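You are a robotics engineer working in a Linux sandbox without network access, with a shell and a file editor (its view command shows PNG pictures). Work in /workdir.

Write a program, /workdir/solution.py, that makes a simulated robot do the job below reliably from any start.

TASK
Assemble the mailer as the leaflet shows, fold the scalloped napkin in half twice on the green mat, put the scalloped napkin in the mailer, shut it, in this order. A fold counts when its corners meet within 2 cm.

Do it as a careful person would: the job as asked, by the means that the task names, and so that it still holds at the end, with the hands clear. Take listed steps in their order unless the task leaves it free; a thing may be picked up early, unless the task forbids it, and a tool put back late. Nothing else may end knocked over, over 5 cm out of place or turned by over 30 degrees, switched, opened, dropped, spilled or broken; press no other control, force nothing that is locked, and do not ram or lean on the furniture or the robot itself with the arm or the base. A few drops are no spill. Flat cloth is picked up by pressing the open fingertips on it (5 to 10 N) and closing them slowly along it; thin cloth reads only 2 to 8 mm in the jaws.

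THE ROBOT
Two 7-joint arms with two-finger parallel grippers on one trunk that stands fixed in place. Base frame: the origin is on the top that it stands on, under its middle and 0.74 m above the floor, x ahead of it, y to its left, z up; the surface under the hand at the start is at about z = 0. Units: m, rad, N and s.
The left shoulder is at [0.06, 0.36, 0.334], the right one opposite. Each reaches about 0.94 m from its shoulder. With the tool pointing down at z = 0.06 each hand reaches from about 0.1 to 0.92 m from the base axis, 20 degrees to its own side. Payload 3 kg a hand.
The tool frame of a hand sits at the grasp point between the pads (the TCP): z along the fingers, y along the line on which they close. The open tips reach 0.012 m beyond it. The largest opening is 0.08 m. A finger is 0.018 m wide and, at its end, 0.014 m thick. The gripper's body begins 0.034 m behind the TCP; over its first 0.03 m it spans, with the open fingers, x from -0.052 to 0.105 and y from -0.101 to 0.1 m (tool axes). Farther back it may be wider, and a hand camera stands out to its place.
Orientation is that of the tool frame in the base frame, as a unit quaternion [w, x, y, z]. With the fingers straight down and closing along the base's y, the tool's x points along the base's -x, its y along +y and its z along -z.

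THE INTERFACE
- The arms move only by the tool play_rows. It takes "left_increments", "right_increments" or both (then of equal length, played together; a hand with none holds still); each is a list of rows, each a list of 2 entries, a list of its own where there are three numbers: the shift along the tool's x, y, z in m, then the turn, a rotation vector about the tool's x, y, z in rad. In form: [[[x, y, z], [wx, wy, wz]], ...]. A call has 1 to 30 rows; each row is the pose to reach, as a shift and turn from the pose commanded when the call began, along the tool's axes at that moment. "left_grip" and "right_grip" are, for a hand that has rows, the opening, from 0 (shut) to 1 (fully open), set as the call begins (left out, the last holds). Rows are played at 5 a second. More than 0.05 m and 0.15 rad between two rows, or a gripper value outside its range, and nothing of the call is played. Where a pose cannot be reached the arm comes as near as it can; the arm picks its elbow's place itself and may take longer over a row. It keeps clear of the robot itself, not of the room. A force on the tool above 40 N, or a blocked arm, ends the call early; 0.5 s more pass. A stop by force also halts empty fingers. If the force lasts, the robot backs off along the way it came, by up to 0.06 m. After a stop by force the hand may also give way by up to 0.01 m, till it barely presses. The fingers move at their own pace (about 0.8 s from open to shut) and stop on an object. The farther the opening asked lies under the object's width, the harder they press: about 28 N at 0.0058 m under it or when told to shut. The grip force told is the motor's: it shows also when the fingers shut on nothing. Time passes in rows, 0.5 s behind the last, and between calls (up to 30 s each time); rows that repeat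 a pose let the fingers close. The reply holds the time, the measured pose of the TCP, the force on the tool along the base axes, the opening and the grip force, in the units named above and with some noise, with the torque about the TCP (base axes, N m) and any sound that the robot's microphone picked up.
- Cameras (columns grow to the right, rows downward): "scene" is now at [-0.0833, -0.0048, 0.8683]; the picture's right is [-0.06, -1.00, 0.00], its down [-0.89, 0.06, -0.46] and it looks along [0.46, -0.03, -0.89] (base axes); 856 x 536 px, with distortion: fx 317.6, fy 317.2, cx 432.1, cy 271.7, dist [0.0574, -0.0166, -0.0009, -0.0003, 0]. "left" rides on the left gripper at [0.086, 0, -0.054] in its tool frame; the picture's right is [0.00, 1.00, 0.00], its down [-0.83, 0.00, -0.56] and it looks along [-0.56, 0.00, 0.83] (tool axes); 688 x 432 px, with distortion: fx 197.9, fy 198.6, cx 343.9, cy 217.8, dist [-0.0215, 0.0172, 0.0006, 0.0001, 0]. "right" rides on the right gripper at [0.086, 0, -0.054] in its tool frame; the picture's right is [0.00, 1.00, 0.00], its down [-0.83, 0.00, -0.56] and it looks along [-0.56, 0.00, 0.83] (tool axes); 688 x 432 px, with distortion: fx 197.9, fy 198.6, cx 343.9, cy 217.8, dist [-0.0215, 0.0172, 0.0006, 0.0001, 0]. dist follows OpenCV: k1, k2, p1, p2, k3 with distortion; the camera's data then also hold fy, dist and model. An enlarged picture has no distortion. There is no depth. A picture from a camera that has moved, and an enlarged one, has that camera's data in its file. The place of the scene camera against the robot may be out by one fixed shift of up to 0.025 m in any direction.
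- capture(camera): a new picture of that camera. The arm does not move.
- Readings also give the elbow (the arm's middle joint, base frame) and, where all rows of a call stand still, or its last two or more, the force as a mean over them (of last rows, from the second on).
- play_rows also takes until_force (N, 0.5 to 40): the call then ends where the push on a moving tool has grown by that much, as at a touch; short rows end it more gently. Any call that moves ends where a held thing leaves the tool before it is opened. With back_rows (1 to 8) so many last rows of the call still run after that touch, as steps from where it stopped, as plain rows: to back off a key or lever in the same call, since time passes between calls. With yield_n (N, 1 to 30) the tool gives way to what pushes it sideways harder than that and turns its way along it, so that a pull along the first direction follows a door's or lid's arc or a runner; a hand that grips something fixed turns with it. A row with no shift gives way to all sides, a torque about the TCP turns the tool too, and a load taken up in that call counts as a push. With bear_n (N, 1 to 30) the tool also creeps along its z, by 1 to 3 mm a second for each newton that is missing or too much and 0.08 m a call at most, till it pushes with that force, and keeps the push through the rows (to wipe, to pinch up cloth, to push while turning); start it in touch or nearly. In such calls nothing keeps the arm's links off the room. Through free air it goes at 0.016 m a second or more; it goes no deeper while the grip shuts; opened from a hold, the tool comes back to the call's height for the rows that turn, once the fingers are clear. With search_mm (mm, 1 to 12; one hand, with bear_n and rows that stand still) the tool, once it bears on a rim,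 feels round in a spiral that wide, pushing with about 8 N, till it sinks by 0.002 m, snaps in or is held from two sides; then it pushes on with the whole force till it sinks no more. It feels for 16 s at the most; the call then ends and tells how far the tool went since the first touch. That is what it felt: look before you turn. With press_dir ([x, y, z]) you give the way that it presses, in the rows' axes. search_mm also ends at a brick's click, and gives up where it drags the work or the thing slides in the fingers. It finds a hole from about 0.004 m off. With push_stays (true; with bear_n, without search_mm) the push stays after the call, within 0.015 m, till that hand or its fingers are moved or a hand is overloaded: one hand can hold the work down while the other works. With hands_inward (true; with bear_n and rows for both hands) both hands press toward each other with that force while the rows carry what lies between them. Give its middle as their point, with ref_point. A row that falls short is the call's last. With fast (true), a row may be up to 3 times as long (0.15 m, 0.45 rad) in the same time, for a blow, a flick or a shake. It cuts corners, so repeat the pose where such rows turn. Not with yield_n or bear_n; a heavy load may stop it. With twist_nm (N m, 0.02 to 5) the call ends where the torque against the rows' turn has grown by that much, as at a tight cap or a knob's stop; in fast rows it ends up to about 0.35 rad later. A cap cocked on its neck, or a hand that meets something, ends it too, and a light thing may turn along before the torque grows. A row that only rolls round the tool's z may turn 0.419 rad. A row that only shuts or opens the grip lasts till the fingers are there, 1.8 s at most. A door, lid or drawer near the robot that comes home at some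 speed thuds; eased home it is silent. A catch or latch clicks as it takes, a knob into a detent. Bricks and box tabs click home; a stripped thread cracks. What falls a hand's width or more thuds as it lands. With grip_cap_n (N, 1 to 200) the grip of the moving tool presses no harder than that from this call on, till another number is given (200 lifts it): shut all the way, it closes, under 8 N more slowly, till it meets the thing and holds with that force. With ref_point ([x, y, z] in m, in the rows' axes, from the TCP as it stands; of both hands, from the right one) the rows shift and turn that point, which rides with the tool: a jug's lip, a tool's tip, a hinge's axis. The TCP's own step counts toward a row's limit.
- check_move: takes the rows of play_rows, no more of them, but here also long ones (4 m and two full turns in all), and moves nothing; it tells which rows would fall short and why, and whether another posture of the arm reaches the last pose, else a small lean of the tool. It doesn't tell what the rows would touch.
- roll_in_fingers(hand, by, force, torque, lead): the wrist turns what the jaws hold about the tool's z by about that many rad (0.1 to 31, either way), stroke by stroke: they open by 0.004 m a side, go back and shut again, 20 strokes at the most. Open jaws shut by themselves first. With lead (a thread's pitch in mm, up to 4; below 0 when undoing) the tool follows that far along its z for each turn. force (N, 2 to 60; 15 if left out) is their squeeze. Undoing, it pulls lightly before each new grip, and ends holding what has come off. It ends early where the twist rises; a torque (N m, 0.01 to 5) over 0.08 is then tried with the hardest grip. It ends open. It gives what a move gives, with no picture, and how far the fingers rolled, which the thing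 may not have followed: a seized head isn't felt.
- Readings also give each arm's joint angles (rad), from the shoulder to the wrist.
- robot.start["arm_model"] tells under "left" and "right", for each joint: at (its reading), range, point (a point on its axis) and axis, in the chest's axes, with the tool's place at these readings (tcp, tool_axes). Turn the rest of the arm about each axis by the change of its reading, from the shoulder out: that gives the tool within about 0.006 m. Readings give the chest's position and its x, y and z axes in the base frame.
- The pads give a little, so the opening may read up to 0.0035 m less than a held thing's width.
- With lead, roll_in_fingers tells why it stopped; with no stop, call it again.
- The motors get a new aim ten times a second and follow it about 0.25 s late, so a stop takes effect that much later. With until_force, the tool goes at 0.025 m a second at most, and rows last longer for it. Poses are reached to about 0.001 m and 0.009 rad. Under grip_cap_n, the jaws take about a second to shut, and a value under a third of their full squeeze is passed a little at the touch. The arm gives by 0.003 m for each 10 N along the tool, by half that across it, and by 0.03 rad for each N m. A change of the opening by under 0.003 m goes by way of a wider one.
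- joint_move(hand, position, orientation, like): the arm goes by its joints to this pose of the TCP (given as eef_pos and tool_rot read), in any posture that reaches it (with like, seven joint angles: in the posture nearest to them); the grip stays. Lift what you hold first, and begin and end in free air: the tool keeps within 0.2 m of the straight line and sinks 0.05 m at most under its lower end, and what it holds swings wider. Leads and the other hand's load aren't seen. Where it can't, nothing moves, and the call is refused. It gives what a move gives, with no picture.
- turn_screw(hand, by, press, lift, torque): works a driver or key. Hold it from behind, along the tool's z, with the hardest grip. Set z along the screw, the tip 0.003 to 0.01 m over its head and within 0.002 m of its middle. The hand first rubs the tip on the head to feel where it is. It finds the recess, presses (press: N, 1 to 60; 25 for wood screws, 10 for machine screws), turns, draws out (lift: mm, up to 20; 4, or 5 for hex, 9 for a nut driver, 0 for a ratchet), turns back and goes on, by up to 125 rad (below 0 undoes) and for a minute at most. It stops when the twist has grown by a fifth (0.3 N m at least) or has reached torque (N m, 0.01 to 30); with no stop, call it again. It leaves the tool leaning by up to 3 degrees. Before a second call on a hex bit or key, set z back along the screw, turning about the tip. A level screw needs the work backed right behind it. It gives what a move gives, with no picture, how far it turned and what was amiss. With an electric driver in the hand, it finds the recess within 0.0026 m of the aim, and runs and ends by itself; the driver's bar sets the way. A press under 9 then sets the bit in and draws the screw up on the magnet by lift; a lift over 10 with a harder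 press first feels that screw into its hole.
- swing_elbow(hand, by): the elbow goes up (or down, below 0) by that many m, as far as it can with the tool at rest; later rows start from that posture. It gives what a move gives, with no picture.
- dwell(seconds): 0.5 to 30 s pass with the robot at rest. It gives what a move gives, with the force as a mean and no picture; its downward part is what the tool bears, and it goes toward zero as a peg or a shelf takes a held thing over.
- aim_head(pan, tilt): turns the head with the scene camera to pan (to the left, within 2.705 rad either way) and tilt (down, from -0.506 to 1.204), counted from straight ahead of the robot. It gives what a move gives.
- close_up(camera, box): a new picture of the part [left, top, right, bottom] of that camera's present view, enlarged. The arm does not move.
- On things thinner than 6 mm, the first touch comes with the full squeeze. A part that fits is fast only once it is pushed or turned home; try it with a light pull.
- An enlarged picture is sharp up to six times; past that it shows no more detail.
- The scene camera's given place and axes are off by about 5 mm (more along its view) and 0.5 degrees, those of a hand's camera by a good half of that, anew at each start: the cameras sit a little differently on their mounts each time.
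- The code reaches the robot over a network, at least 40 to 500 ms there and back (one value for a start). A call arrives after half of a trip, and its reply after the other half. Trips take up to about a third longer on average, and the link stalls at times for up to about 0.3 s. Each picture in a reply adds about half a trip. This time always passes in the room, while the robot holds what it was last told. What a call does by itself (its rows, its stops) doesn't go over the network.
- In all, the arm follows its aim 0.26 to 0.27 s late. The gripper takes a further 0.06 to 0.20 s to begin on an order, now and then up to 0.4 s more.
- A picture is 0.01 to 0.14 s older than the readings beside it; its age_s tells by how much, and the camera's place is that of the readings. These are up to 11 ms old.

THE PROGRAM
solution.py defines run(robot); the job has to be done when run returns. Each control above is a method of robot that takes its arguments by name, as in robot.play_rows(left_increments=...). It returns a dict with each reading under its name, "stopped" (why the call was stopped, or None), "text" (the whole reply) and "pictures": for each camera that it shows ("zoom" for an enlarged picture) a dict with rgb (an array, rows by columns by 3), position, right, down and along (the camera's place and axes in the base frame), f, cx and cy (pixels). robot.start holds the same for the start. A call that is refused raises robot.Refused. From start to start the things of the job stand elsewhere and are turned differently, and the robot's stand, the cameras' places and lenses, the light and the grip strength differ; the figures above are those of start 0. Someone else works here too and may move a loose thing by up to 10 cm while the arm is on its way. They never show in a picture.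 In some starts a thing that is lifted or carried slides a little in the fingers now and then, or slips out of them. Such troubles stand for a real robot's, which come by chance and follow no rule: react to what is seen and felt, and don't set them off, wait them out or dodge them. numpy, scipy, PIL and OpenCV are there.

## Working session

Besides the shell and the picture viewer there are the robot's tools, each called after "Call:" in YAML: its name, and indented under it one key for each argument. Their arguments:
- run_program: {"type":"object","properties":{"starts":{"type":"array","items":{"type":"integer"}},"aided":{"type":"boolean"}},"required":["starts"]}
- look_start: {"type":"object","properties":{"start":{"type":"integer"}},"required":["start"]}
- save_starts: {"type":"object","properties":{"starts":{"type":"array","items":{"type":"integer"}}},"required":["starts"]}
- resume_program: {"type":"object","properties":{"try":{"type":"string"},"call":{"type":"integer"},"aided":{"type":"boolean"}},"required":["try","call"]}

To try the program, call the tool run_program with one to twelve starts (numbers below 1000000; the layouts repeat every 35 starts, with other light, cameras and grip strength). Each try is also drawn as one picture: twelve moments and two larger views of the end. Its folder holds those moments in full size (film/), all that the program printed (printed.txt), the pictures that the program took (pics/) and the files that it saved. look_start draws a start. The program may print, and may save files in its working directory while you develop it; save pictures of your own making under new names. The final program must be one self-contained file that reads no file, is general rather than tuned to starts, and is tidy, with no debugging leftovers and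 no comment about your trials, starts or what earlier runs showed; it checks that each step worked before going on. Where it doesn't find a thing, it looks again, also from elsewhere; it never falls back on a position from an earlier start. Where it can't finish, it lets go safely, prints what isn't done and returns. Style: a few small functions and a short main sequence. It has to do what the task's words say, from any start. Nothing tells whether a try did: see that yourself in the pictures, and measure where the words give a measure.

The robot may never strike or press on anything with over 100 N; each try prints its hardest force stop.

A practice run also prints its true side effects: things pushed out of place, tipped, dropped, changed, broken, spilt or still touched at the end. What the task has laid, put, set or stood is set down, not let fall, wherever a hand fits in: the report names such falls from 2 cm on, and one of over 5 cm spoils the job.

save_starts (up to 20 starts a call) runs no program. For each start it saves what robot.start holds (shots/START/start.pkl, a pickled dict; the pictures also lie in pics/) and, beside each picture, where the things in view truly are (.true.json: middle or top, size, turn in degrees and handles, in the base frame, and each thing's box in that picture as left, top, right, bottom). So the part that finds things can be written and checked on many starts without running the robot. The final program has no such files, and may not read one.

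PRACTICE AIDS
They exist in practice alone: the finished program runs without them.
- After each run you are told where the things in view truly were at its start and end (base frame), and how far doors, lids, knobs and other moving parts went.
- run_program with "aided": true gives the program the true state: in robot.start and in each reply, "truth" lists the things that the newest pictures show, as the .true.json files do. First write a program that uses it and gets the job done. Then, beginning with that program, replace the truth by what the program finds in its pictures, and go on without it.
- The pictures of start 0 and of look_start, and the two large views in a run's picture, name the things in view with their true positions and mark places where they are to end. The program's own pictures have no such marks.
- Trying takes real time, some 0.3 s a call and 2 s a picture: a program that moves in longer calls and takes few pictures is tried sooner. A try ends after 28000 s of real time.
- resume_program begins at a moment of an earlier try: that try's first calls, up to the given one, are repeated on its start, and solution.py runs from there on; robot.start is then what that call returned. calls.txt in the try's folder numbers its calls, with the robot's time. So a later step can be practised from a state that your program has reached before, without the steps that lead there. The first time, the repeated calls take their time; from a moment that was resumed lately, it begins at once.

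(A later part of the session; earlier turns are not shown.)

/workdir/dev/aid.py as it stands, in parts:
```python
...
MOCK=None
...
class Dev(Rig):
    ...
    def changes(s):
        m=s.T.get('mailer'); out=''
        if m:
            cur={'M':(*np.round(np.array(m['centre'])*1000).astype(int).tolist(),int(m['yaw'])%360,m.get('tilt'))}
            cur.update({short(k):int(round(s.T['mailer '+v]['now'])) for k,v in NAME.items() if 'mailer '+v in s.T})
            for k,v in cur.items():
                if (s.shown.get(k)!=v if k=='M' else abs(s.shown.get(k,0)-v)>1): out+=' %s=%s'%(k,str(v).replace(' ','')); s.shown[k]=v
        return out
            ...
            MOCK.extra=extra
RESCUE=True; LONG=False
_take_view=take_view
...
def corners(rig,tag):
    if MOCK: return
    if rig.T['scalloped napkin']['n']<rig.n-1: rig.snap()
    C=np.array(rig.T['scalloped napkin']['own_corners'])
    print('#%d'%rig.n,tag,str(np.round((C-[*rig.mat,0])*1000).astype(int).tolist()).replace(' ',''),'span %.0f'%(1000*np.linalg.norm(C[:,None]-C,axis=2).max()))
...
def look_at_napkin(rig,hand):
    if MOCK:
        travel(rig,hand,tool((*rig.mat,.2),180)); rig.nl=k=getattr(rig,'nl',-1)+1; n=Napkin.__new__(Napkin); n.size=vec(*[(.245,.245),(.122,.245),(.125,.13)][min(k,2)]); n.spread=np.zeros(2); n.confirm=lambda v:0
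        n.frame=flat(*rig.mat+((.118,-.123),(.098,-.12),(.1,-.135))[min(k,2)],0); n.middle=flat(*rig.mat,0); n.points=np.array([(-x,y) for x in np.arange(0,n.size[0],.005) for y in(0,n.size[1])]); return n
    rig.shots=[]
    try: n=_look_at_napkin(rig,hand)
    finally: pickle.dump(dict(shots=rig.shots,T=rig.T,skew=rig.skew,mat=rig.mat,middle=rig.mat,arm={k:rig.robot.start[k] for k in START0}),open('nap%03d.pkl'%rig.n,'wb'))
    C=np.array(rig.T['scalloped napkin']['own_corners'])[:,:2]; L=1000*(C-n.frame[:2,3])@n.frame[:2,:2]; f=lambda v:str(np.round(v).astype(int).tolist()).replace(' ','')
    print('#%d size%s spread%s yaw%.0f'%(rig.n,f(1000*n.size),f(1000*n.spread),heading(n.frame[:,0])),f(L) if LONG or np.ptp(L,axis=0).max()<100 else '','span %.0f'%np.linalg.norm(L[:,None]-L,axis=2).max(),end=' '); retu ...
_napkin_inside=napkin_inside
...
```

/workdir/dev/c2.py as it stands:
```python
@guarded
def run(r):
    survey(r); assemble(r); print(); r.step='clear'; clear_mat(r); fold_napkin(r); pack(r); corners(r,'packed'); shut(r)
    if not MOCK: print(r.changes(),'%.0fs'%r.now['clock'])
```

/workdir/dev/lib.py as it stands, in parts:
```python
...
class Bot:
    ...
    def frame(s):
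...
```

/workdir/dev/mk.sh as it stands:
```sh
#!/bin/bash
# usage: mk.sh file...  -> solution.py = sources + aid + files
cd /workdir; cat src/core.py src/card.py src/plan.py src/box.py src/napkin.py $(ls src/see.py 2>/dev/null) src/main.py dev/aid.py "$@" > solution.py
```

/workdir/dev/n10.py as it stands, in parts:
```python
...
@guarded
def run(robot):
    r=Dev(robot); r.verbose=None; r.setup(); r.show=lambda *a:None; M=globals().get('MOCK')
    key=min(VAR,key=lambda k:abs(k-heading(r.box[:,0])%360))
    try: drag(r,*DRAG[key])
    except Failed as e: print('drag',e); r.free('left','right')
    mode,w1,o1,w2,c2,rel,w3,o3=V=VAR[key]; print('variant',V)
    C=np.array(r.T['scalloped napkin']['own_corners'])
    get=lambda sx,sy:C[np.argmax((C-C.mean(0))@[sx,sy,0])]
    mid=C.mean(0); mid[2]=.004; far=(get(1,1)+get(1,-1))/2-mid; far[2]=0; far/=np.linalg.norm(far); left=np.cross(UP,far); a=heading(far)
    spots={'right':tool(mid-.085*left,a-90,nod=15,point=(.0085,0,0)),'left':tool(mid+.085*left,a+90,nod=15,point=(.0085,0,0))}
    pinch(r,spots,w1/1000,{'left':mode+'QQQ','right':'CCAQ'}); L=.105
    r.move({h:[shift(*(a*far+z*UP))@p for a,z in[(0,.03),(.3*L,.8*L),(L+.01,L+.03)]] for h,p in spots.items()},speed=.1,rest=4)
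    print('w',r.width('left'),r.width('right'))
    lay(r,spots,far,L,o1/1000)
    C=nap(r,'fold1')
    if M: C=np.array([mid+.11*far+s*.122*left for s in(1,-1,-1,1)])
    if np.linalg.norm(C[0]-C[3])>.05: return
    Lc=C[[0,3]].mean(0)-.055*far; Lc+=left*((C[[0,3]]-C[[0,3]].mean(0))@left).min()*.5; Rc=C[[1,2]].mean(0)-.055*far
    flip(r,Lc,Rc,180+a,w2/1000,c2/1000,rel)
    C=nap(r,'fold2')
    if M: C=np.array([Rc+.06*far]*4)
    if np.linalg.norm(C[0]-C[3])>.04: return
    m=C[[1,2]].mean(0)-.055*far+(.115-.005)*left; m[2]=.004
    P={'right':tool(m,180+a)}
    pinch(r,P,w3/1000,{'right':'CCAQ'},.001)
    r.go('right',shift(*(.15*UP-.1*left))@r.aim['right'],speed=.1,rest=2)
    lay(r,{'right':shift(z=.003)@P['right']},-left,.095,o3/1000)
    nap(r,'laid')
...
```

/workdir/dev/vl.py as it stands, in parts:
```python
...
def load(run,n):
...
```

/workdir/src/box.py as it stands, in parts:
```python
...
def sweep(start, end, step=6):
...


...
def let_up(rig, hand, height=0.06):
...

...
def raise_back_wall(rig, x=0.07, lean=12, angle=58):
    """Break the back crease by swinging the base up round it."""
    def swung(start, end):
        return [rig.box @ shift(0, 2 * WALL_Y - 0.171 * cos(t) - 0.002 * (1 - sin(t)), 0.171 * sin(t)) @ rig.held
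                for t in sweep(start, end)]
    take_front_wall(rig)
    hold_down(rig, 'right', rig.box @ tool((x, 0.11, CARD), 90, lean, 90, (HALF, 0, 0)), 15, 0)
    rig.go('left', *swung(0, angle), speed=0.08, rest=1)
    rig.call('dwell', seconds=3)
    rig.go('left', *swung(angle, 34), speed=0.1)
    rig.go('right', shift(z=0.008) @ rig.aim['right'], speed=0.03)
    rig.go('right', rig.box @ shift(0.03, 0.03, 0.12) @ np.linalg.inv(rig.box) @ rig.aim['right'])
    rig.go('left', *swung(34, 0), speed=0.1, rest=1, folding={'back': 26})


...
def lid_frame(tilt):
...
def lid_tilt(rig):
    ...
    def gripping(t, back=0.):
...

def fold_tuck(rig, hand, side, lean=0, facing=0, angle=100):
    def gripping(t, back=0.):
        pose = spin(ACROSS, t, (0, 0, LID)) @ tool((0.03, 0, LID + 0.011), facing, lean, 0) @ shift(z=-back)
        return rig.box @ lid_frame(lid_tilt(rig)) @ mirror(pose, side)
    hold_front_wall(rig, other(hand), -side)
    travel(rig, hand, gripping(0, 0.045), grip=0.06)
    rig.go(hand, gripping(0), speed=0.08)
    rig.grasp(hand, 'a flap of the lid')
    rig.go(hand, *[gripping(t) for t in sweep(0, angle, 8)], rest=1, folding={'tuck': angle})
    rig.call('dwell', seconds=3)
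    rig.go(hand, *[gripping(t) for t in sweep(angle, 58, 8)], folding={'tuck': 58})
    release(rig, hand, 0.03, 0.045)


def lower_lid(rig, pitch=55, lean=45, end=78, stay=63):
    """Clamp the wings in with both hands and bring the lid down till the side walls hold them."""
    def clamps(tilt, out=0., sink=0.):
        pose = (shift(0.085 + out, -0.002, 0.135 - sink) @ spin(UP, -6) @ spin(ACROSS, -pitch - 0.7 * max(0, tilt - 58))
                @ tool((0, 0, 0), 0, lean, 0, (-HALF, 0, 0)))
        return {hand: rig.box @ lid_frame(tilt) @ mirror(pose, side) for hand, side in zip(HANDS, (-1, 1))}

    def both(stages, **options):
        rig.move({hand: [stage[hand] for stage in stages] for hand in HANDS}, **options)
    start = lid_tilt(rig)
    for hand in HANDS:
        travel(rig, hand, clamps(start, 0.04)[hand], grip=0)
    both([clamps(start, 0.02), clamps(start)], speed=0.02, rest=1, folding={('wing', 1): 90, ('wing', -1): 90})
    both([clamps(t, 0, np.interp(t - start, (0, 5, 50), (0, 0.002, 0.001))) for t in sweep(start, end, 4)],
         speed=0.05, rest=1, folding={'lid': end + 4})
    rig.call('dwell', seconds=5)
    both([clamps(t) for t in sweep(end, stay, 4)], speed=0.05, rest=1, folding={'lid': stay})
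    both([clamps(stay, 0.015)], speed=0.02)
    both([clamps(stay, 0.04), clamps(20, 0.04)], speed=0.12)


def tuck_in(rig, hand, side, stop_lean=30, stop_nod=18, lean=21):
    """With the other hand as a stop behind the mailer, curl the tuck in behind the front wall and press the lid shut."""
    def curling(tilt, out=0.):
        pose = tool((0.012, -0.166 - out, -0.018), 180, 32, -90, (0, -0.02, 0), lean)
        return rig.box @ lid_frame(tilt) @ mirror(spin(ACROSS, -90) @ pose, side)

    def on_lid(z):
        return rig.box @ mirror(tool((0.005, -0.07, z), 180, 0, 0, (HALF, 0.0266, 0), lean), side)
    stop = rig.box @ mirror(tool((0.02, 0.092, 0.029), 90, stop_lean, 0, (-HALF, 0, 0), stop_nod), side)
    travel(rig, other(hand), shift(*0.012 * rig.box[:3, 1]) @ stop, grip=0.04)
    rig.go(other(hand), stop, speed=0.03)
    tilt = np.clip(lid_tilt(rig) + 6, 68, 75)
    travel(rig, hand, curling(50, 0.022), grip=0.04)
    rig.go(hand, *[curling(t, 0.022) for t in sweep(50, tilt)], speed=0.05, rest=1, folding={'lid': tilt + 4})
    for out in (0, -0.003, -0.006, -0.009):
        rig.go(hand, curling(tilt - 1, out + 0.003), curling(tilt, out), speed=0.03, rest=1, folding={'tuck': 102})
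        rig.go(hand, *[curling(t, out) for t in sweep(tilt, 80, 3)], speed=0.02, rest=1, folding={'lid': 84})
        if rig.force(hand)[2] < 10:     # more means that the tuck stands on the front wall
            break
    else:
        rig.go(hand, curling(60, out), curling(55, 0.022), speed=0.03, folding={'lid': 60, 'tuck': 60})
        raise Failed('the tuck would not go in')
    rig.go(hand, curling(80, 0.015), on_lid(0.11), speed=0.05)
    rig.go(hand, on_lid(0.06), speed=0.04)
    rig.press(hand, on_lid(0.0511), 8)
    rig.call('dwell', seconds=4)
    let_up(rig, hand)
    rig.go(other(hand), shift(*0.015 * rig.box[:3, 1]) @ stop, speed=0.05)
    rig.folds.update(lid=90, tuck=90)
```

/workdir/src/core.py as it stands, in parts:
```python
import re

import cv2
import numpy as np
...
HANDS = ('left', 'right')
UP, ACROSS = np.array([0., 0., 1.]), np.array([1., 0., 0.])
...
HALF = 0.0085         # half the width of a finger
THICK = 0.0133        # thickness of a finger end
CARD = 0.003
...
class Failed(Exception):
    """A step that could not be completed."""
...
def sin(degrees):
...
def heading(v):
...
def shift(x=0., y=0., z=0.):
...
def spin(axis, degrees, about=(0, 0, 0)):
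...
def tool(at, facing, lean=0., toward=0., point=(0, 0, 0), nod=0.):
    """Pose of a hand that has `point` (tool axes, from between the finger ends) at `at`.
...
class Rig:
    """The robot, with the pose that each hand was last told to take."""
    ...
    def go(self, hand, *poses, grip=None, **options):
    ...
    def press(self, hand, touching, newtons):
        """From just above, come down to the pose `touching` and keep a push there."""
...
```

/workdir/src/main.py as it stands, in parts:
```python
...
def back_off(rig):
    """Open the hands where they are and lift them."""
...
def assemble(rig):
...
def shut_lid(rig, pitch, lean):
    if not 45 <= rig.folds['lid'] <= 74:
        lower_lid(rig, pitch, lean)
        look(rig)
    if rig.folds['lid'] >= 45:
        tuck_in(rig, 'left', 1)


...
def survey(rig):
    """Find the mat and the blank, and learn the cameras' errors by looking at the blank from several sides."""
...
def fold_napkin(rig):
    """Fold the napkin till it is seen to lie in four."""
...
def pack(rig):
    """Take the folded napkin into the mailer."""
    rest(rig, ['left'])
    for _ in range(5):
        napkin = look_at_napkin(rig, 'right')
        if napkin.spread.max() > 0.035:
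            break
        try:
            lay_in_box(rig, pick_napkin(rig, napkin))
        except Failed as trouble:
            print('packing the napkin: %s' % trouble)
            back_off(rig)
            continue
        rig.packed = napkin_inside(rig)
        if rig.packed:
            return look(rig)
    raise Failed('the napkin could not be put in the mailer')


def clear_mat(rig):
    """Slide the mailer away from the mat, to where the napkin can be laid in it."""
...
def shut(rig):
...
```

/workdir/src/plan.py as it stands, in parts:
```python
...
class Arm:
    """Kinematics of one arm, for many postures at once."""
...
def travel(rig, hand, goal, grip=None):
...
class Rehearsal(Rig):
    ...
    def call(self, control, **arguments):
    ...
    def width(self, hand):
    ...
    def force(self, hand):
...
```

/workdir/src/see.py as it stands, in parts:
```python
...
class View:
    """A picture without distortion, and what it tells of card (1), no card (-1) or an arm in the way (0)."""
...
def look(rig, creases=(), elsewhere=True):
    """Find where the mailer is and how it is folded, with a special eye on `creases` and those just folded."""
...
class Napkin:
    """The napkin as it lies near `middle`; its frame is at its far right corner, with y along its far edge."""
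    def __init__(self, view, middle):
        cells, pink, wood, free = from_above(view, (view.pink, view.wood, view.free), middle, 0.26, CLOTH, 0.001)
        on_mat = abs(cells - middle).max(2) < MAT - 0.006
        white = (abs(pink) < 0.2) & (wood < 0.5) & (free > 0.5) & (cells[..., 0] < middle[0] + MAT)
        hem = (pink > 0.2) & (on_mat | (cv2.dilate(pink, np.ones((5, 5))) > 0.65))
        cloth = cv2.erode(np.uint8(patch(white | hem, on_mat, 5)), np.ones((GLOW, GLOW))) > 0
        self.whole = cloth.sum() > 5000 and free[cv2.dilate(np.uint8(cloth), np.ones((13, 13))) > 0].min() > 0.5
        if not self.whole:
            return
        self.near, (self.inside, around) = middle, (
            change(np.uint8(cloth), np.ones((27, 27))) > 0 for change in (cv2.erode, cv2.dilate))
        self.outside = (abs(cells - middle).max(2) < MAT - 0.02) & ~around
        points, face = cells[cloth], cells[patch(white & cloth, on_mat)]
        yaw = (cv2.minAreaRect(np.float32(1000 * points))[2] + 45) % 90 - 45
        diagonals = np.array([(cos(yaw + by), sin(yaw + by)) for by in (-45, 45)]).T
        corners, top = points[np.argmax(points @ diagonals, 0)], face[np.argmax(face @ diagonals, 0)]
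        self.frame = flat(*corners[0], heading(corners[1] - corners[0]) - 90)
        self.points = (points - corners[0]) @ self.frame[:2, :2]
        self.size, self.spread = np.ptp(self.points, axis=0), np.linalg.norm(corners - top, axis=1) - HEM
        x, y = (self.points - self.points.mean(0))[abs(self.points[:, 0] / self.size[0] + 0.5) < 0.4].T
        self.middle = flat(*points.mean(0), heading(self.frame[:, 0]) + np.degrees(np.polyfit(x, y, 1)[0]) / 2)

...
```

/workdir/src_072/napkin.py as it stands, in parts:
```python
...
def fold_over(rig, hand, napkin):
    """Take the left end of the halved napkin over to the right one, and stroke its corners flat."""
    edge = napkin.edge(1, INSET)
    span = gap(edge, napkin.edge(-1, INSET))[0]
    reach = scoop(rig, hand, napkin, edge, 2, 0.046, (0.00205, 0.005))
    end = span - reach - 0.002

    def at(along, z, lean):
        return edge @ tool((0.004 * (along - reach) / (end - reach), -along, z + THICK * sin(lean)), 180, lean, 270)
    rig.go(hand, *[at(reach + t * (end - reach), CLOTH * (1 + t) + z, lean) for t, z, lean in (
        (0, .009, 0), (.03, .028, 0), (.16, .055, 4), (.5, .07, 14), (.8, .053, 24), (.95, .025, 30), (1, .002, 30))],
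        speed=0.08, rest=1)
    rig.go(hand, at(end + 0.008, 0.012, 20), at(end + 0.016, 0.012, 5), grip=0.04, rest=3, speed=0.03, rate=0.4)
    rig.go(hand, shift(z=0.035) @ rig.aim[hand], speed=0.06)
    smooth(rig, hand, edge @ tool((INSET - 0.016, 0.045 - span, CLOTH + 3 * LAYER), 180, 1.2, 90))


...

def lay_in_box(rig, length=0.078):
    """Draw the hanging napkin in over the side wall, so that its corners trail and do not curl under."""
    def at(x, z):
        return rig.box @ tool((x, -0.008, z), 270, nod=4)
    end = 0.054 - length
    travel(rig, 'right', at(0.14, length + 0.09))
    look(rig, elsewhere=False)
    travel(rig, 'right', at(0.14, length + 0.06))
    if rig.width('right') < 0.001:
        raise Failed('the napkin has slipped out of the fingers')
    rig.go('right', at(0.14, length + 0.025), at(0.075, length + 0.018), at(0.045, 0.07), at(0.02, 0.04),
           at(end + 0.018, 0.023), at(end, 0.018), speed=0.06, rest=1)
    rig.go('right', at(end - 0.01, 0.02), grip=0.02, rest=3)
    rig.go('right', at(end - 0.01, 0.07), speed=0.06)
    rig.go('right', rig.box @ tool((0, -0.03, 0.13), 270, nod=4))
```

```bash
cd /workdir; sed -n 196,355p src/see.py
```

```text
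def locked(rig, crease):
    """Whether side walls that have clicked home hold this crease."""
    if crease in ('front', 'back'):
        return len(rig.clicked) == 2
    return crease[1] in rig.clicked and crease[0] != 'wing'


class Sighting:
    """The mailer's pose and creases, and the cameras' errors, brought to agree with the edges in some views."""

    def __init__(self, rig, views, box, folds, reaches=(0.008, 0.005, 0.003)):
        skew, angles = rig.skew, vec(*[folds[name] for name in NAMES[1:]])
        stiff = (abs(angles) < 4) | [locked(rig, name) for name in NAMES[1:]]
        loose = np.r_[.02, .02, .0004, .004, .004, .1, np.where(stiff, 0.012, 0.08)]
        prior, state = block_diag(np.diag(loose ** -2), rig.sure), np.zeros(len(loose) + 18)
        self.box, self.folds = box, folds
        for reach in reaches:
            poses = panel_poses(self.box, self.folds)
            slopes, offset, noise, weight, panel, against = map(np.concatenate, zip(*[
                self.measure(view, poses, reach) for view in views]))
            change = np.zeros(len(state))
            for scale in np.linspace(reach / 0.001, 1.5, 4):
                misfit = (offset - slopes @ change) / noise
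                trust = weight / noise ** 2 / (1 + (misfit / scale) ** 2) ** 2
                sure = prior + (slopes.T * trust) @ slopes
                change = np.linalg.solve(sure, slopes.T @ (trust * offset) - prior @ state)
            state += change
            self.box, self.folds = box @ nudge(state[:6]), dict(zip(NAMES[1:], angles + np.degrees(state[6:-18])))
            self.skew = rig.skew = skew + state[-18:].reshape(3, 6)
        rig.skew, self.box = skew, flat(*self.box[:2, 3], heading(self.box[:, 0]))
        doubt, found = np.linalg.inv(sure), (weight > 0) & (abs(misfit) < 3)
        self.sure, spread = np.linalg.inv(doubt[-18:, -18:]), np.sqrt(np.diag(doubt))
        self.doubt = np.linalg.norm(spread[[0, 1, 5]] * (1, 1, 0.15))
        self.share = found[~against].sum() / ((~against).sum() + 3)
        self.found, self.missed = (dict(zip(NAMES[1:], TURNS_WITH[panel[some]].sum(0))) for some in (found, ~found))
        self.score = 2 * found.sum() - len(found)

    def measure(self, view, poses, reach):
        points, panel, way, offset, noise, against = find_edges(view, poses, reach)
        pivots = np.array([apply(poses[name], (*PANELS[name][1], CARD / 2)) for name in NAMES[1:]])
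        axes = np.array([poses[name][:3, :2] @ (PANELS[name][2][1], -PANELS[name][2][0]) for name in NAMES[1:]])

        def rigid(pose):
            return np.c_[way @ pose[:3, :3], np.cross(points - pose[:3, 3], way) @ pose[:3, :3]]
        turning = np.einsum('nki,ni->nk', np.cross(axes, points[:, None] - pivots), way) * TURNS_WITH[panel]
        slopes = np.c_[rigid(self.box), turning, -np.kron(np.eye(3)[view.index], rigid(view.pose))]
        found = np.isfinite(offset)
        return slopes, np.nan_to_num(offset), noise, found / (2 + found.sum() / 40), panel, against


def search_place(views, box, folds, far, turn):
    """The place within `far` and `turn` of `box` at which the card covers most pink."""
    points, random = card_points(np.eye(4), folds), np.random.default_rng(0)
    points = points[::2]
    best, size = vec(*box[:2, 3], heading(box[:, 0])), vec(far, far, turn)
    count = int(np.clip(far ** 2 * turn * 1500, 300, 12000))
    while size[0] > 0.003:
        x, y, yaw = (best + size * np.r_[np.zeros((1, 3)), random.uniform(-1, 1, (count, 3))]).T[..., None]
        placed = np.stack(np.broadcast_arrays(x + cos(yaw) * points[:, 0] - sin(yaw) * points[:, 1],
                                              y + sin(yaw) * points[:, 0] + cos(yaw) * points[:, 1], points[:, 2]), -1)
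        cover = sum(view.sample(view.card, view.project(placed)[0].clip(-9, 9999)).sum(1) for view in views)
        best = np.c_[x, y, yaw][np.argmax(cover)]
        size, count = np.minimum(size / 2, (0.04, 0.04, 12)), 300
    return flat(*best)


def search_crease(views, box, folds, crease, within):
    """The angle of one crease that accounts best for the pink areas and the edges in the views."""
    moving = carried_by(crease)
    angles = np.r_[folds[crease], np.arange(0, 112, 3)]
    angles = angles[abs(angles - folds[crease]) <= within]
    options = [panel_poses(box, {**folds, crease: angle}) for angle in angles]
    score = -0.01 * abs(angles - folds[crease])
    for view in views:
        eye, pixels = view.pose[:3, 3], view.grid(6)
        card, rays = view.sample(view.card, pixels).ravel(), view.rays(pixels.reshape(-1, 2))
        open_ = (card != 0) & np.isinf(cast(eye, rays, options[0], [name for name in NAMES if name not in moving]))
        for i, poses in enumerate(options):
            depth = cast(eye, rays[open_], poses, moving)
            score[i] += 1e4 * (card[open_] * (6 * np.nan_to_num(depth, posinf=0) / view.f) ** 2).sum()
            offset = find_edges(view, poses, 0.003, moving)[3]
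            score[i] += 0.3 * np.where(np.isnan(offset), -0.5, 1 - (offset / 0.006) ** 2).clip(-0.5).sum()
    return angles[np.argmax(score)]


def refold(rig, views, seen, creases):
    """Try other angles for `creases`, and nearby ones for bent creases whose rims do not show where they should."""
    for crease in NAMES[1:]:
        bent = crease in ('front', 'back') or abs(seen.folds[crease]) > 8
        amiss = bent and seen.missed[crease] > 2 + 0.5 * seen.found[crease]
        if not locked(rig, crease) and (crease in creases or amiss):
            angle = search_crease(views, seen.box, seen.folds, crease, 180 if crease in creases else 21)
            if abs(angle - seen.folds[crease]) > 2:
                again = Sighting(rig, views, seen.box, {**seen.folds, crease: angle})
                if again.score > seen.score + 4 and again.found[crease] > 0.7 * again.missed[crease]:
                    seen = again
    return seen


def sight(rig, views, creases):
    """Find the mailer in the views, ever farther from where and how it is expected."""
    best = refold(rig, views, Sighting(rig, views, rig.box, rig.folds), creases)
    for far, turn in ((0.02, 6), (0.05, 12), (0.12, 25), (0.25, 180)):
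        if best.share > 0.72:
            break
        for folds in (rig.folds, rig.seen)[:1 + bool(creases)]:
            seen = Sighting(rig, views, search_place(views, rig.box, folds, far, turn), folds)
            if seen.share > 0.3:
                best = max(best, refold(rig, views, seen, creases), key=lambda seen: seen.score)
    return best


def take_views(rig):
    """Pictures of the mailer from all cameras that have it in view."""
    points = card_points(rig.box, rig.folds)
    views = [take_view(rig, 'scene', points)]
    for hand in HANDS:
        x, y, z = ((points - apply(rig.aim[hand], (0.086, 0, -0.054))) @ rig.aim[hand][:3, :3]).T
        ahead, down = 0.83 * z - 0.56 * x, -0.56 * z - 0.83 * x
        if ((abs(y) < 1.7 * ahead) & (down > -ahead) & (down < 0.3 * ahead) & (ahead < 0.7)).any():
            views.append(take_view(rig, hand))
    return views


def look(rig, creases=(), elsewhere=True):
    """Find where the mailer is and how it is folded, with a special eye on `creases` and those just folded."""
    if isinstance(rig, Rehearsal):
        return
    creases = [name for name in NAMES[1:]
               if name in creases or abs(rig.folds[name] - rig.seen[name]) > 8 and not locked(rig, name)]
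    views = take_views(rig)
    seen = sight(rig, views, creases)
    hand = other(rig.holder[0]) if rig.holder else 'right'
    for facings in ((260, 240, 280, 180), (110, 130, 90, 150))[:2 * elsewhere]:
        unseen = [name for name in creases if seen.found[name] < 4 and name[0] not in ('top', 'inner')]
        if seen.share > 0.6 and seen.doubt < 0.002 and not unseen:
            break
        try:
            go_to_view(rig, hand, apply(seen.box if seen.share > 0.4 else rig.box, (0, 0.03, 0)), facings)
        except Failed:
            continue
        views += take_views(rig)
        seen = sight(rig, views, creases)
    if seen.share < 0.4:
        raise Failed('the mailer is not to be seen')
    if seen.share > 0.8:
        rig.skew, rig.sure = seen.skew, seen.sure
    rig.box, rig.seen = seen.box, {**rig.folds, **seen.folds}
    rig.folds = dict(rig.seen)
    if rig.holder:
        held = np.linalg.inv(rig.box) @ rig.aim[rig.holder[0]]
        rig.held = shift(z=rig.held[2, 3] - held[2, 3]) @ held


# ---------------------------------------------------------------- seeing the table and the napkin

GLOW = 9              # mm by which it looks larger than it is
HEM = 0.007           # from a corner of the napkin to its white
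```

```bash
cd /workdir; python - <<'E'
import re
p='src/box.py'; s=open(p).read()
i=s.index('def tuck_in(')
s=s[:i]+'''def curling(rig, tilt, out, opening=0.04):
    """The left hand with one finger on the lid and the other one down in front of the tuck."""
    pose = tool((0.012, -0.166 - out, CARD - opening * sin(32)), 180, 32, -90, (0, -opening / 2, 0), 21)
    return rig.box @ lid_frame(tilt) @ spin(ACROSS, -90) @ pose


def on_lid(rig, z):
    return rig.box @ tool((0.005, -0.07, z), 180, 0, 0, (HALF, 0.0266, 0), 21)


def curl_tuck(rig, wide=0.062):
    """Bend the tuck under the lid, draw the finger up along it, and lower it behind the front wall."""
    tilt = np.clip(lid_tilt(rig) + 6, 68, 74)
    travel(rig, 'left', curling(rig, 50, 0.03, wide), grip=wide)
    rig.go('left', *[curling(rig, t, 0.03, wide) for t in sweep(50, tilt)], speed=0.05, rest=1,
           folding={'lid': tilt + 4})
    for out in (-0.003, -0.006, -0.009):
        for opening in np.linspace(wide, 0.04, 5):
            rig.go('left', curling(rig, tilt, out, opening), grip=opening, speed=0.03, rest=1, folding={'tuck': 102})
        rig.go('left', *[curling(rig, t, out) for t in sweep(tilt, 80, 3)], speed=0.02, rest=1, folding={'lid': 84})
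        if rig.force('left')[2] < 10:     # more means that the tuck stands on the front wall
            rig.go('left', curling(rig, 80, 0.015), on_lid(rig, 0.11), speed=0.05)
            rig.go('left', on_lid(rig, 0.06), on_lid(rig, 0.12), speed=0.04, folding={'lid': 87, 'tuck': 92})
            return
        rig.go('left', curling(rig, tilt, out), speed=0.03)
    rig.go('left', curling(rig, 60, out), curling(rig, 55, 0.022), speed=0.03, folding={'lid': 62, 'tuck': 64})


def lift_lid(rig):
    """Raise a lid that has come down with its tuck outside, by hooking a finger under the tuck."""
    tilt = min(lid_tilt(rig), 86)
    travel(rig, 'left', curling(rig, 62, 0.045, 0.08), grip=0.08)
    rig.go('left', curling(rig, tilt - 2, 0.045, 0.08), speed=0.06)
    rig.go('left', curling(rig, tilt - 2, 0.016, 0.08), curling(rig, 72, 0.012, 0.08), curling(rig, 60, 0.012, 0.08),
           curling(rig, 55, 0.04, 0.08), speed=0.03, folding={'lid': 62, 'tuck': 60})


def tuck_in(rig):
    """With the right hand as a stop behind the mailer, get the tuck behind the front wall and press the lid shut."""
    stop = rig.box @ tool((0.02, 0.092, 0.029), 90, 30, 0, (-HALF, 0, 0), 18)
    travel(rig, 'right', shift(*0.012 * rig.box[:3, 1]) @ stop, grip=0.04)
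    rig.go('right', stop, speed=0.03)
    for _ in range(5):
        (lift_lid if lid_tilt(rig) > 75 else curl_tuck)(rig)
        look(rig, ['lid', 'tuck'], elsewhere=False)
        if lid_tilt(rig) > 78 and rig.folds['tuck'] > 72:
            break
    else:
        raise Failed('the tuck would not go in')
    rig.go('left', on_lid(rig, 0.12), on_lid(rig, 0.06), grip=0.04, speed=0.06)
    rig.press('left', on_lid(rig, 0.0511), 8)
    rig.call('dwell', seconds=4)
    let_up(rig, 'left')
    rig.go('right', shift(*0.015 * rig.box[:3, 1]) @ stop, speed=0.05)
    rig.folds.update(lid=90, tuck=90)
'''
s=s.replace("def fold_tuck(rig, hand, side, lean=0, facing=0, angle=100):","def fold_tuck(rig, hand, side, lean=0, facing=0, angle=109):")
s=s.replace("""    rig.call('dwell', seconds=3)
    rig.go(hand, *[gripping(t) for t in sweep(angle, 58, 8)], folding={'tuck': 58})""","""    rig.call('dwell', seconds=5)
    rig.go(hand, *[gripping(t) for t in sweep(angle, 64, 8)], folding={'tuck': 64})""")
s=s.replace("""        pose = (shift(0.085 + out, -0.002, 0.135 - sink) @ spin(UP, -6) @ spin(ACROSS, -pitch - 0.7 * max(0, tilt - 58))
                @ tool((0, 0, 0), 0, lean, 0, (-HALF, 0, 0)))
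""","""        pose = (shift(0.085 + out, -0.002, 0.135 - sink) @ spin(UP, -6)
                @ spin(ACROSS, -pitch - 0.7 * max(0, tilt - 58)) @ tool((0, 0, 0), 0, lean, 0, (-HALF, 0, 0)))
""")
open(p,'w').write(s)

p='src/main.py'; s=open(p).read()
s=s.replace("""    if not 45 <= rig.folds['lid'] <= 74:
        lower_lid(rig, pitch, lean)
        look(rig)
    if rig.folds['lid'] >= 45:
        tuck_in(rig, 'left', 1)
""","""    if rig.folds['lid'] < 45:
        lower_lid(rig, pitch, lean)
        look(rig)
    if rig.folds['lid'] >= 45:
        tuck_in(rig)
""")
s=s.replace("""            print('packing the napkin: %s' % trouble)
            back_off(rig)
""","""            print('packing the napkin: %s' % trouble)
            if 0.001 < rig.width('right') < 0.015:
                lay_on_mat(rig)
            back_off(rig)
""")
s+='''

def run(robot):
    rig = Rig(robot)
    steps = ((survey, 'finding the things'), (assemble, 'assembling the mailer'), (clear_mat, 'clearing the mat'),
             (fold_napkin, 'folding the napkin'), (pack, 'putting it in the mailer'), (shut, 'shutting the mailer'))
    for done, (step, _) in enumerate(steps):
        try:
            step(rig)
        except Failed as trouble:
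            print('Gave up (%s). Not done: %s.' % (trouble, ', '.join(what for _, what in steps[done:])))
            with suppress(Failed):
                back_off(rig)
            return
    print('The folded napkin is in the mailer, and the mailer is shut.')
'''
open(p,'w').write(s)

p='src/core.py'; s=open(p).read()
s=s.replace("import re\n","import re\nfrom contextlib import suppress\n",1)
open(p,'w').write(s)

p='src/napkin.py'; s=open(p).read()
s=s.replace("""    end = span - reach - 0.002

    def at(along, z, lean):
        return edge @ tool((0.004 * (along - reach) / (end - reach), -along, z + THICK * sin(lean)), 180, lean, 270)
""","""    end, aside = span - reach - 0.002, 0.004 + np.clip(0.4 * napkin.lag, -0.005, 0.005)

    def at(along, z, lean):
        return edge @ tool((aside * (along - reach) / (end - reach), -along, z + THICK * sin(lean)), 180, lean, 270)
""")
s=s.replace('''def lay_in_box(''','''def lay_on_mat(rig):
    """Put the hanging napkin back."""
    travel(rig, 'right', tool((*rig.mat + (0, -0.05), 0.15), 180))
    rig.go('right', tool((*rig.mat + (0, -0.05), 0.08), 180), tool((*rig.mat + (0, 0.02), 0.012), 180), speed=0.06)


def lay_in_box(''')
open(p,'w').write(s)

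p='src/see.py'; s=open(p).read()
s=s.replace("""        x, y = (self.points - self.points.mean(0))""","""        self.lag = np.diff(corners - top, axis=0)[0] @ self.frame[:2, 0]     # of the top layer's left corner
        x, y = (self.points - self.points.mean(0))""")
open(p,'w').write(s)

p='dev/aid.py'; s=open(p).read()
s=s.replace("RESCUE=True","RESCUE=False").replace("n.spread=np.zeros(2);","n.spread=np.zeros(2); n.lag=0;")
s=s.replace("print('#%d size%s spread%s yaw%.0f'%(rig.n,f(1000*n.size),f(1000*n.spread),heading(n.frame[:,0]))","print('#%d size%s spread%s lag%.0f yaw%.0f'%(rig.n,f(1000*n.size),f(1000*n.spread),1000*n.lag,heading(n.frame[:,0]))")
open(p,'w').write(s)
E
awk 'length>120{print FILENAME": "FNR}' src/*.py; sed -n '/^def best_carry/,+3p' src/plan.py; cat dev/ta.sh; cat dev/nv.py | head -30; ls runs/072_start118 | head -20; ls runs/072_start118/nap*
```

```text
src/main.py: 52
src/plan.py: 361
src/see.py: 26
src/see.py: 166
def best_carry(rig, step, yaws):
    """The first grip and path of the easiest way to where the flat blank leaves room for `step`; no path if it may stay."""
    def final_cost(places):
        off = abs(wrap(np.array([heading(place[:, 0]) for place in places]) - np.mean(yaws))) - np.ptp(yaws) / 2
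#!/bin/bash
# all layouts on the mock -> /tmp/mock/N.txt
mkdir -p /tmp/mock; cp /workdir/solution.py /tmp/mock/solution.py; cd /tmp/mock
sed "s#sys.path\[:0\]=\['/workdir',#sys.path[:0]=['/tmp/mock',#" /workdir/dev/t.py > t.py
export OMP_NUM_THREADS=1 OPENBLAS_NUM_THREADS=1
echo ${@:-$(seq 0 34)} | tr ' ' '\n' | xargs -P2 -I{} sh -c 'python3 t.py -v {} > {}.txt 2>&1'
# nv.py RUN starts -> top views of the saved napkin looks with true corners
import sys,glob,pickle,os
exec(''.join(open('/workdir/src/%s.py'%n).read() for n in('core','card','plan','box','napkin','see')))
run=sys.argv[1]; pick=eval('np.s_[%s]'%sys.argv[2]); cols=int(sys.argv[3]); half=float(sys.argv[4]); ims=[]
for s in sys.argv[5:]:
    for f in np.atleast_1d(np.array(sorted(glob.glob(f'/workdir/runs/{run}_start{s}/nap*.pkl')))[pick]):
        d=pickle.load(open(f,'rb')); cam,p,now=d['shots'][-1]; p=dict(p); p['rgb']=cv2.imdecode(p['rgb'],1)
        class R: pass
        r=R(); r.skew=d['skew']; r.now=now; r.arms={h:Arm(d['arm'],h) for h in HANDS}
        v=View(r,cam,p); C=np.array(d['T']['scalloped napkin']['own_corners']); m=C.mean(0)[:2]
        if np.ptp(C[:,1])<.1: m=m+(-.05,.05)
        elif np.ptp(C[:,0])<.1: m=m+(-.05,0)
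        st=half/190; cells,*ch=from_above(v,[v.rgb[...,i] for i in(2,1,0)],m,half,.005,st)
        i=np.stack(ch,-1)[::-1,::-1]; i=np.uint8(np.clip(255*(i/np.percentile(i,99))**1.2,0,255)).copy()
        for k,c in enumerate(C):
            u=(190-(c[1]-m[1])/st,190-(c[0]-m[0])/st); cv2.circle(i,tuple(np.int32(u).tolist()),3,[(0,0,255),(255,0,0),(255,255,0),(0,255,255)][k],-1)
        cv2.putText(i,s+' '+os.path.basename(f)[3:-4],(5,20),0,.6,(0,255,255),1); ims.append(i[:380,:380])
while len(ims)%cols: ims.append(0*ims[0])
cv2.imwrite('/tmp/a.png',np.concatenate([np.concatenate(ims[k:k+cols],1) for k in range(0,len(ims),cols)],0))
calls.txt
film
film.png
log.txt
look001.pkl
look002.pkl
look003.pkl
look004.pkl
look005.pkl
look006.pkl
look007.pkl
look008.pkl
look009.pkl
look010.pkl
look011.pkl
look012.pkl
look013.pkl
look014.pkl
look015.pkl
look016.pkl
runs/072_start118/nap383.pkl
runs/072_start118/nap420.pkl
runs/072_start118/nap462.pkl
runs/072_start118/nap464.pkl
runs/072_start118/nap493.pkl
```

```bash
cd /workdir; sed -i 's|"""The first grip and path of the easiest way to where the flat blank leaves room for `step`; no path if it may stay."""|"""The first grip and path of the easiest way to where the flat blank leaves room for `step`, if it must move."""|' src/plan.py; sed -n '26p;166p' src/see.py
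cat > /tmp/lag.py <<'E'
import sys,glob,pickle,os
exec(''.join(open('/workdir/src/%s.py'%n).read() for n in('core','card','plan','box','napkin','see')))
np.set_printoptions(precision=0,suppress=True,linewidth=200)
for dd in sorted(glob.glob('/workdir/runs/072_start*')+glob.glob('/workdir/runs/069_start*')):
    fs=sorted(glob.glob(dd+'/nap*.pkl')); out=''
    for f in fs[1:3]:
        d=pickle.load(open(f,'rb')); cam,p,now=d['shots'][-1]; p=dict(p); p['rgb']=cv2.imdecode(p['rgb'],1)
        class R: pass
        r=R(); r.skew=d['skew']; r.now=now; r.arms={h:Arm(d['arm'],h) for h in HANDS}
        n=Napkin(View(r,cam,p),d['mat'])
        if not n.whole: continue
        C=np.array(d['T']['scalloped napkin']['own_corners']); C=C[np.argsort(C[:,2])]
        L=1000*(C[:,:2]-n.frame[:2,3])@n.frame[:2,:2]
        if np.ptp(L[:,1])>100:
            l=L[L[:,1]>100]; rr=L[L[:,1]<100]
            if len(l)==2: out+='lag %3.0f true %3.0f dl %s dr %s '%(1000*n.lag,(l[0,0]-l[1,0])-(rr[0,0]-rr[1,0]),l[1]-l[0],rr[1]-rr[0])
        else: out+=' '.join(map(str,L-L[0]))+' span %.0f'%np.linalg.norm(L[:,None]-L,axis=2).max()
    print(dd[-3:],out)
E
python /tmp/lag.py; dev/mk.sh dev/c2.py; time dev/ta.sh 6 20 22 34; for i in 6 20 22 34; do echo "== $i"; tail -n 12 /tmp/mock/$i.txt | cut -c1-260; done
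```

```text
        self.mount[:3, :3] = Rotation.from_matrix(np.c_[picture['right'], picture['down'], picture['along']]).as_matrix()
    """Pixels by which the edges lie beyond where they are expected: nan where none shows, inf where one may be hidden."""
rt0 lag   0 true   5 dl [-3.  0.] dr [2. 1.] lag  -3 true  -2 dl [4. 3.] dr [2. 1.] 
rt1 lag  -4 true  -6 dl [ 2. -6.] dr [-4. -6.] lag  -7 true -13 dl [ 8. -5.] dr [-5. -5.] 
t10 lag  -4 true -13 dl [ 24. -10.] dr [ 11. -10.] lag   3 true  -4 dl [16.  2.] dr [12. -9.] 
rt2 lag  -0 true   7 dl [12. -1.] dr [19. -0.] [0. 0.] [19. -6.] [40.  3.] [24.  4.] span 40
t20 lag  -1 true  -3 dl [ 2. -2.] dr [-1. -2.] [0. 0.] [-1. -9.] [  4. -18.] [  2. -16.] span 18
t22 lag  -8 true -12 dl [ 5. -8.] dr [-7. -7.] [0. 0.] [-7. -9.] [  0. -12.] [ -9. -14.] span 17
t27 lag  -3 true  -5 dl [ 2. -6.] dr [-3. -5.] [0. 0.] [-4. -7.] [ -1. -13.] [ -4. -12.] span 13
rt4 lag   1 true -30 dl [ 29. -17.] dr [ -1. -20.] lag   2 true -28 dl [27.  1.] dr [ -0. -20.] 
rt5 lag  -3 true  -6 dl [ 2. -6.] dr [-4. -7.] lag  -4 true -16 dl [12. -3.] dr [-4. -5.] 
rt6 lag  -6 true  -1 dl [-3. -2.] dr [-4. -1.] lag  -9 true -10 dl [ 6. -1.] dr [-4. -2.] 
rt7 lag  -3 true  -7 dl [ 2. -8.] dr [-5. -7.] lag  -1 true -14 dl [10. -3.] dr [-4. -6.] 
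rt8 lag   1 true   2 dl [-3.  0.] dr [-1. -1.] [0. 0.] [-2. -6.] [ 0. -7.] [-3. -5.] span 7
108 lag  -2 true  -4 dl [-1. -6.] dr [-5. -6.] [0. 0.] [-6. -8.] [ 2. -2.] [-2. -2.] span 10
109 lag   2 true   4 dl [-2.  1.] dr [2. 0.] [0. 0.] [ 1. -4.] [  2. -12.] [ 4. -8.] span 12
111 lag   2 true   3 dl [-4. -0.] dr [-1.  1.] [0. 0.] [-3. -5.] [ -0. -10.] [ 3. -8.] span 10
116 lag  -3 true -11 dl [ 2. -7.] dr [-9. -7.] [0. 0.] [-10.  -8.] [-4. -4.] [-5. -5.] span 13
118 lag   7 true   7 dl [-13.   1.] dr [-6.  1.] [0. 0.] [-8. -6.] [-3. -5.] [-17. -13.] span 21
119 lag   1 true   2 dl [-2. -1.] dr [-0. -2.] [0. 0.] [-1. -7.] [-1.  2.] [-1.  3.] span 10
125 lag   2 true   2 dl [0. 0.] dr [2. 0.] [0. 0.] [ 3. -6.] [  5. -13.] [ 8. -3.] span 14
127 
129 lag   3 true   0 dl [-3. -2.] dr [-3. -2.] [0. 0.] [-2. -6.] [ -6. -11.] [-6. -8.] span 13
131 lag  11 true  13 dl [-13.   3.] dr [-0.  4.] [0. 0.] [-1.  2.] [-16. -17.] [-4. -9.] span 24
138 lag   1 true  -0 dl [ 2. -0.] dr [ 2. -1.] [0. 0.] [ 1. -6.] [-1.  4.] [ 1. -3.] span 10
139 lag  -2 true  -7 dl [ 1. -7.] dr [-6. -7.] [0. 0.] [-6. -8.] [-2. -4.] [-5. -6.] span 10
== 6
6 [0.32 0.08] 1093s 479 calls 26
!28 place_blank>carry_blank>squeeze l pole -0.003 [ 0.15 -0.15  0.01] q[ 1.7  0.6 -0.2  2.3  0.3  0.3  0.7]
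!30 place_blank>carry_blank l pole -0.014 [ 0.14 -0.15  0.04] q[ 1.7  0.5 -0.2  2.3  0.3  0.4  0.7]
!34 place_blank>approach>travel>travel l pole -0.014 [ 0.14 -0.15  0.1 ] q[ 1.8  0.3 -0.3  2.3  0.2  0.5  0.8]
!100 make_room>move_box>take_front_wall l pole -0.000 [ 0.29 -0.2   0.05] q[ 1.8  0.7 -0.6  2.   0.2  0.5  1.7]
!105 make_room>move_box>take_front_wall>grasp>set_grip l pole -0.017 [ 0.3  -0.21  0.03] q[ 1.8  0.8 -0.6  2.   0.4  0.5  1.6]
!106 make_room>move_box>slide_box l pole -0.018 [ 0.3  -0.21  0.03] q[ 1.9  0.8 -0.6  2.   0.4  0.5  1.6]
!205 close_side arms -0.005 [ 0.37 -0.29  0.05] q[ 1.4  1.  -0.4  1.4  0.4  0.9  1.6]
!206 close_side arms -0.002 [ 0.37 -0.29  0.05] q[ 1.4  1.  -0.4  1.4  0.4  0.8  1.6]
!209 close_side arms -0.000 [ 0.36 -0.29  0.06] q[ 1.5  0.9 -0.4  1.5  0.5  0.9  1.6]
!210 make_room>move_box>stand_clear>travel>travel>swing_to arms -0.001 [ 0.36 -0.29  0.09] q[ 1.5  0.9 -0.5  1.5  0.4  0.9  1.6]
!345 fold_napkin>fold_by_ridge>both l reach -0.033 [0.42 0.17 0.14] q[-0.7  0.7  1.3  2.3  2.4 -0.6 -3.6]
== 20
!319 fold_napkin>fold_by_ridge>pinch>gather>gather>touch arms -0.005 [0.32 0.11 0.02] q[-0.1  0.5  0.9  2.8  0.9 -0.3 -1.8]
!320 fold_napkin>fold_by_ridge>pinch>gather>gather>touch>jog arms -0.006 [0.32 0.11 0.02] q[-0.1  0.6  0.9  2.8  0.9 -0.3 -1.8]
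!321 fold_napkin>fold_by_ridge>pinch>gather>gather>touch>jog arms -0.007 [0.32 0.11 0.02] q[-0.1  0.6  0.9  2.8  0.9 -0.3 -1.8]
!322 fold_napkin>fold_by_ridge>pinch>gather>gather>touch>jog arms -0.008 [0.32 0.11 0.02] q[-0.1  0.6  0.9  2.8  0.9 -0.3 -1.8]
!325 fold_napkin>fold_by_ridge>pinch>gather>gather>touch>jog arms -0.007 [0.32 0.11 0.01] q[-0.1  0.6  0.9  2.8  0.9 -0.3 -1.8]
!327 fold_napkin>fold_by_ridge>pinch>gather>gather>jog arms -0.007 [0.32 0.11 0.01] q[-0.1  0.6  0.9  2.8  0.9 -0.3 -1.8]
!328 fold_napkin>fold_by_ridge>pinch>gather>gather>jog arms -0.006 [0.32 0.11 0.01] q[-0.1  0.6  0.9  2.8  0.9 -0.3 -1.8]
!331 fold_napkin>fold_by_ridge>pinch>gather>gather arms -0.006 [0.32 0.11 0.02] q[-0.1  0.6  0.9  2.8  0.9 -0.3 -1.8]
!332 fold_napkin>fold_by_ridge>both arms -0.007 [0.32 0.11 0.04] q[-0.1  0.5  0.9  2.8  1.  -0.2 -1.8]
!334 fold_napkin>fold_by_ridge>both arms -0.000 [0.33 0.12 0.06] q[ 0.1  0.2  0.8  2.8  1.2  0.  -2. ]
!335 fold_napkin>fold_by_ridge>both arms -0.010 [0.31 0.12 0.02] q[ 0.3  0.4  0.6  2.6  2.  -0.  -2.8]
!336 fold_napkin>fold_by_ridge>both arms -0.012 [0.31 0.12 0.02] q[ 0.3  0.4  0.5  2.6  2.  -0.  -2.8]
== 22
-- fold_tuck('right', -1, 15, 180) at call 269
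== clear 0.078 [-0.058  0.04   0.03 ] ('left', -1) [(0.43, -0.38, 270)]
== shut_lid (62, 45) [-0.028  0.031  0.099] ('left', -1) [(0.37, -0.38, 280)]
-- shut_lid(62, 45) at call 439
stops
22 [0.37 0.28] 1060s 464 calls 26
!88 approach>stand_clear>travel>travel r rightwall -0.000 [0.32 0.05 0.25] q[-0.4  1.2  1.8  2.3 -1.4  1.7  1.9]
!89 approach>stand_clear>travel>travel>swing_to r rightwall -0.000 [0.32 0.05 0.25] q[-0.4  1.2  1.8  2.3 -1.4  1.7  1.9]
!181 close_side>travel>travel l pole -0.011 [ 0.21 -0.04  0.02] q[ 2.4  0.8 -0.8  2.5  2.   0.3  0.4]
!183 close_side l pole -0.011 [ 0.22 -0.04  0.02] q[ 2.4  0.8 -0.8  2.5  2.   0.3  0.5]
!191 close_side>set_grip l pole -0.017 [ 0.3  -0.15  0.05] q[ 2.   0.9 -0.9  2.1  1.   0.8  1.2]
!192 close_side l pole -0.017 [ 0.3  -0.15  0.05] q[ 2.   0.8 -0.9  2.1  1.   0.7  1.2]
== 34
== fold_wing ('right', 1, 38) [-0.025  0.04   0.072] ('left', -1) [(0.43, -0.38, 280)]
-- fold_wing('right', 1, 38) at call 238
== fold_wing ('right', -1, 45) [-0.114  0.04   0.045] ('left', -1) [(0.28, -0.32, 160)]
-- fold_wing('right', -1, 45) at call 258
== fold_tuck ('right', -1, 15, 180) [0.019 0.04  0.044] ('left', 1) [(0.34, -0.38, 140)]
-- fold_tuck('right', -1, 15, 180) at call 275
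== clear 0.078 [-0.083  0.04   0.03 ] ('left', 1) [(0.52, -0.44, 240)]
== shut_lid (62, 45) [-0.148  0.029  0.043] ('left', -1) [(0.34, -0.29, 280)]
-- shut_lid(62, 45) at call 433
stops
34 [0.32 0.13] 1038s 459 calls 26
!325 fold_napkin>fold_by_ridge>both l reach -0.026 [0.4  0.22 0.13] q[-0.9  0.7  1.4  2.4  2.4 -0.6 -3.6]
real	3m16.570s
user	6m5.829s
sys	0m5.937s
```

```bash
cd /workdir; grep -h "^!.*\(tuck\|lower_lid\|lift\)" /tmp/mock/{6,20,22,34}.txt | cut -c1-150 | head -20
python - <<'E'
p='src/see.py'; s=open(p).read()
s=s.replace("""        self.mount[:3, :3] = Rotation.from_matrix(np.c_[picture['right'], picture['down'], picture['along']]).as_matrix()
""","""        axes = np.c_[picture['right'], picture['down'], picture['along']]
        self.mount[:3, :3] = Rotation.from_matrix(axes).as_matrix()
""")
s=s.replace("nan where none shows, inf where one may be hidden.","nan if none shows, inf if one may be hidden.")
open(p,'w').write(s)
E
awk 'length>120{print FILENAME": "FNR}' src/*.py
cat > dev/c4.py <<'E'
_curl=curl_tuck
def curl_tuck(rig):
    if isinstance(rig,Rehearsal) or getattr(rig,'missed',0) or (int(rig.mat[1]*1000)%3 and not MOCK): return _curl(rig)
    rig.missed=1; print('MISS',end=' ')
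    travel(rig,'left',on_lid(rig,.16),grip=.04); rig.go('left',on_lid(rig,.06),on_lid(rig,.12),speed=.04,folding={'lid':87,'tuck':55 if MOCK else 92})
@guarded
def run(r):
    survey(r); assemble(r); print(); r.step='clear'; clear_mat(r); fold_napkin(r); pack(r); corners(r,'packed'); shut(r)
    if not MOCK: print(r.changes(),'%.0fs'%r.now['clock'])
E
dev/mk.sh dev/c4.py; time dev/ta.sh 0 8; for i in 0 8; do echo "== $i"; grep -v "^==\|^--" /tmp/mock/$i.txt | cut -c1-200 | tail -12; done
```

```text
src/main.py: 52
== 0
     route spare left 0.012 stand_clear [0.33  0.05  0.212]
MISS stops
0 [0.37 0.08] 1056s 465 calls 26
!193 close_side arms -0.002 [ 0.38 -0.31  0.05] q[ 1.2  1.  -0.1  1.3  0.1  0.9  1.6]
== 8
MISS stops
8 [0.37 0.23] 1081s 475 calls 26
!95 approach>stand_clear>travel>travel r rightwall -0.001 [0.35 0.   0.25] q[-0.6  1.2  1.8  2.4 -1.4  1.6  1.8]
!96 approach>stand_clear>travel>travel>swing_to r rightwall -0.001 [0.35 0.   0.25] q[-0.6  1.2  1.8  2.4 -1.4  1.6  1.8]
real	1m36.363s
user	2m58.003s
sys	0m3.026s
```

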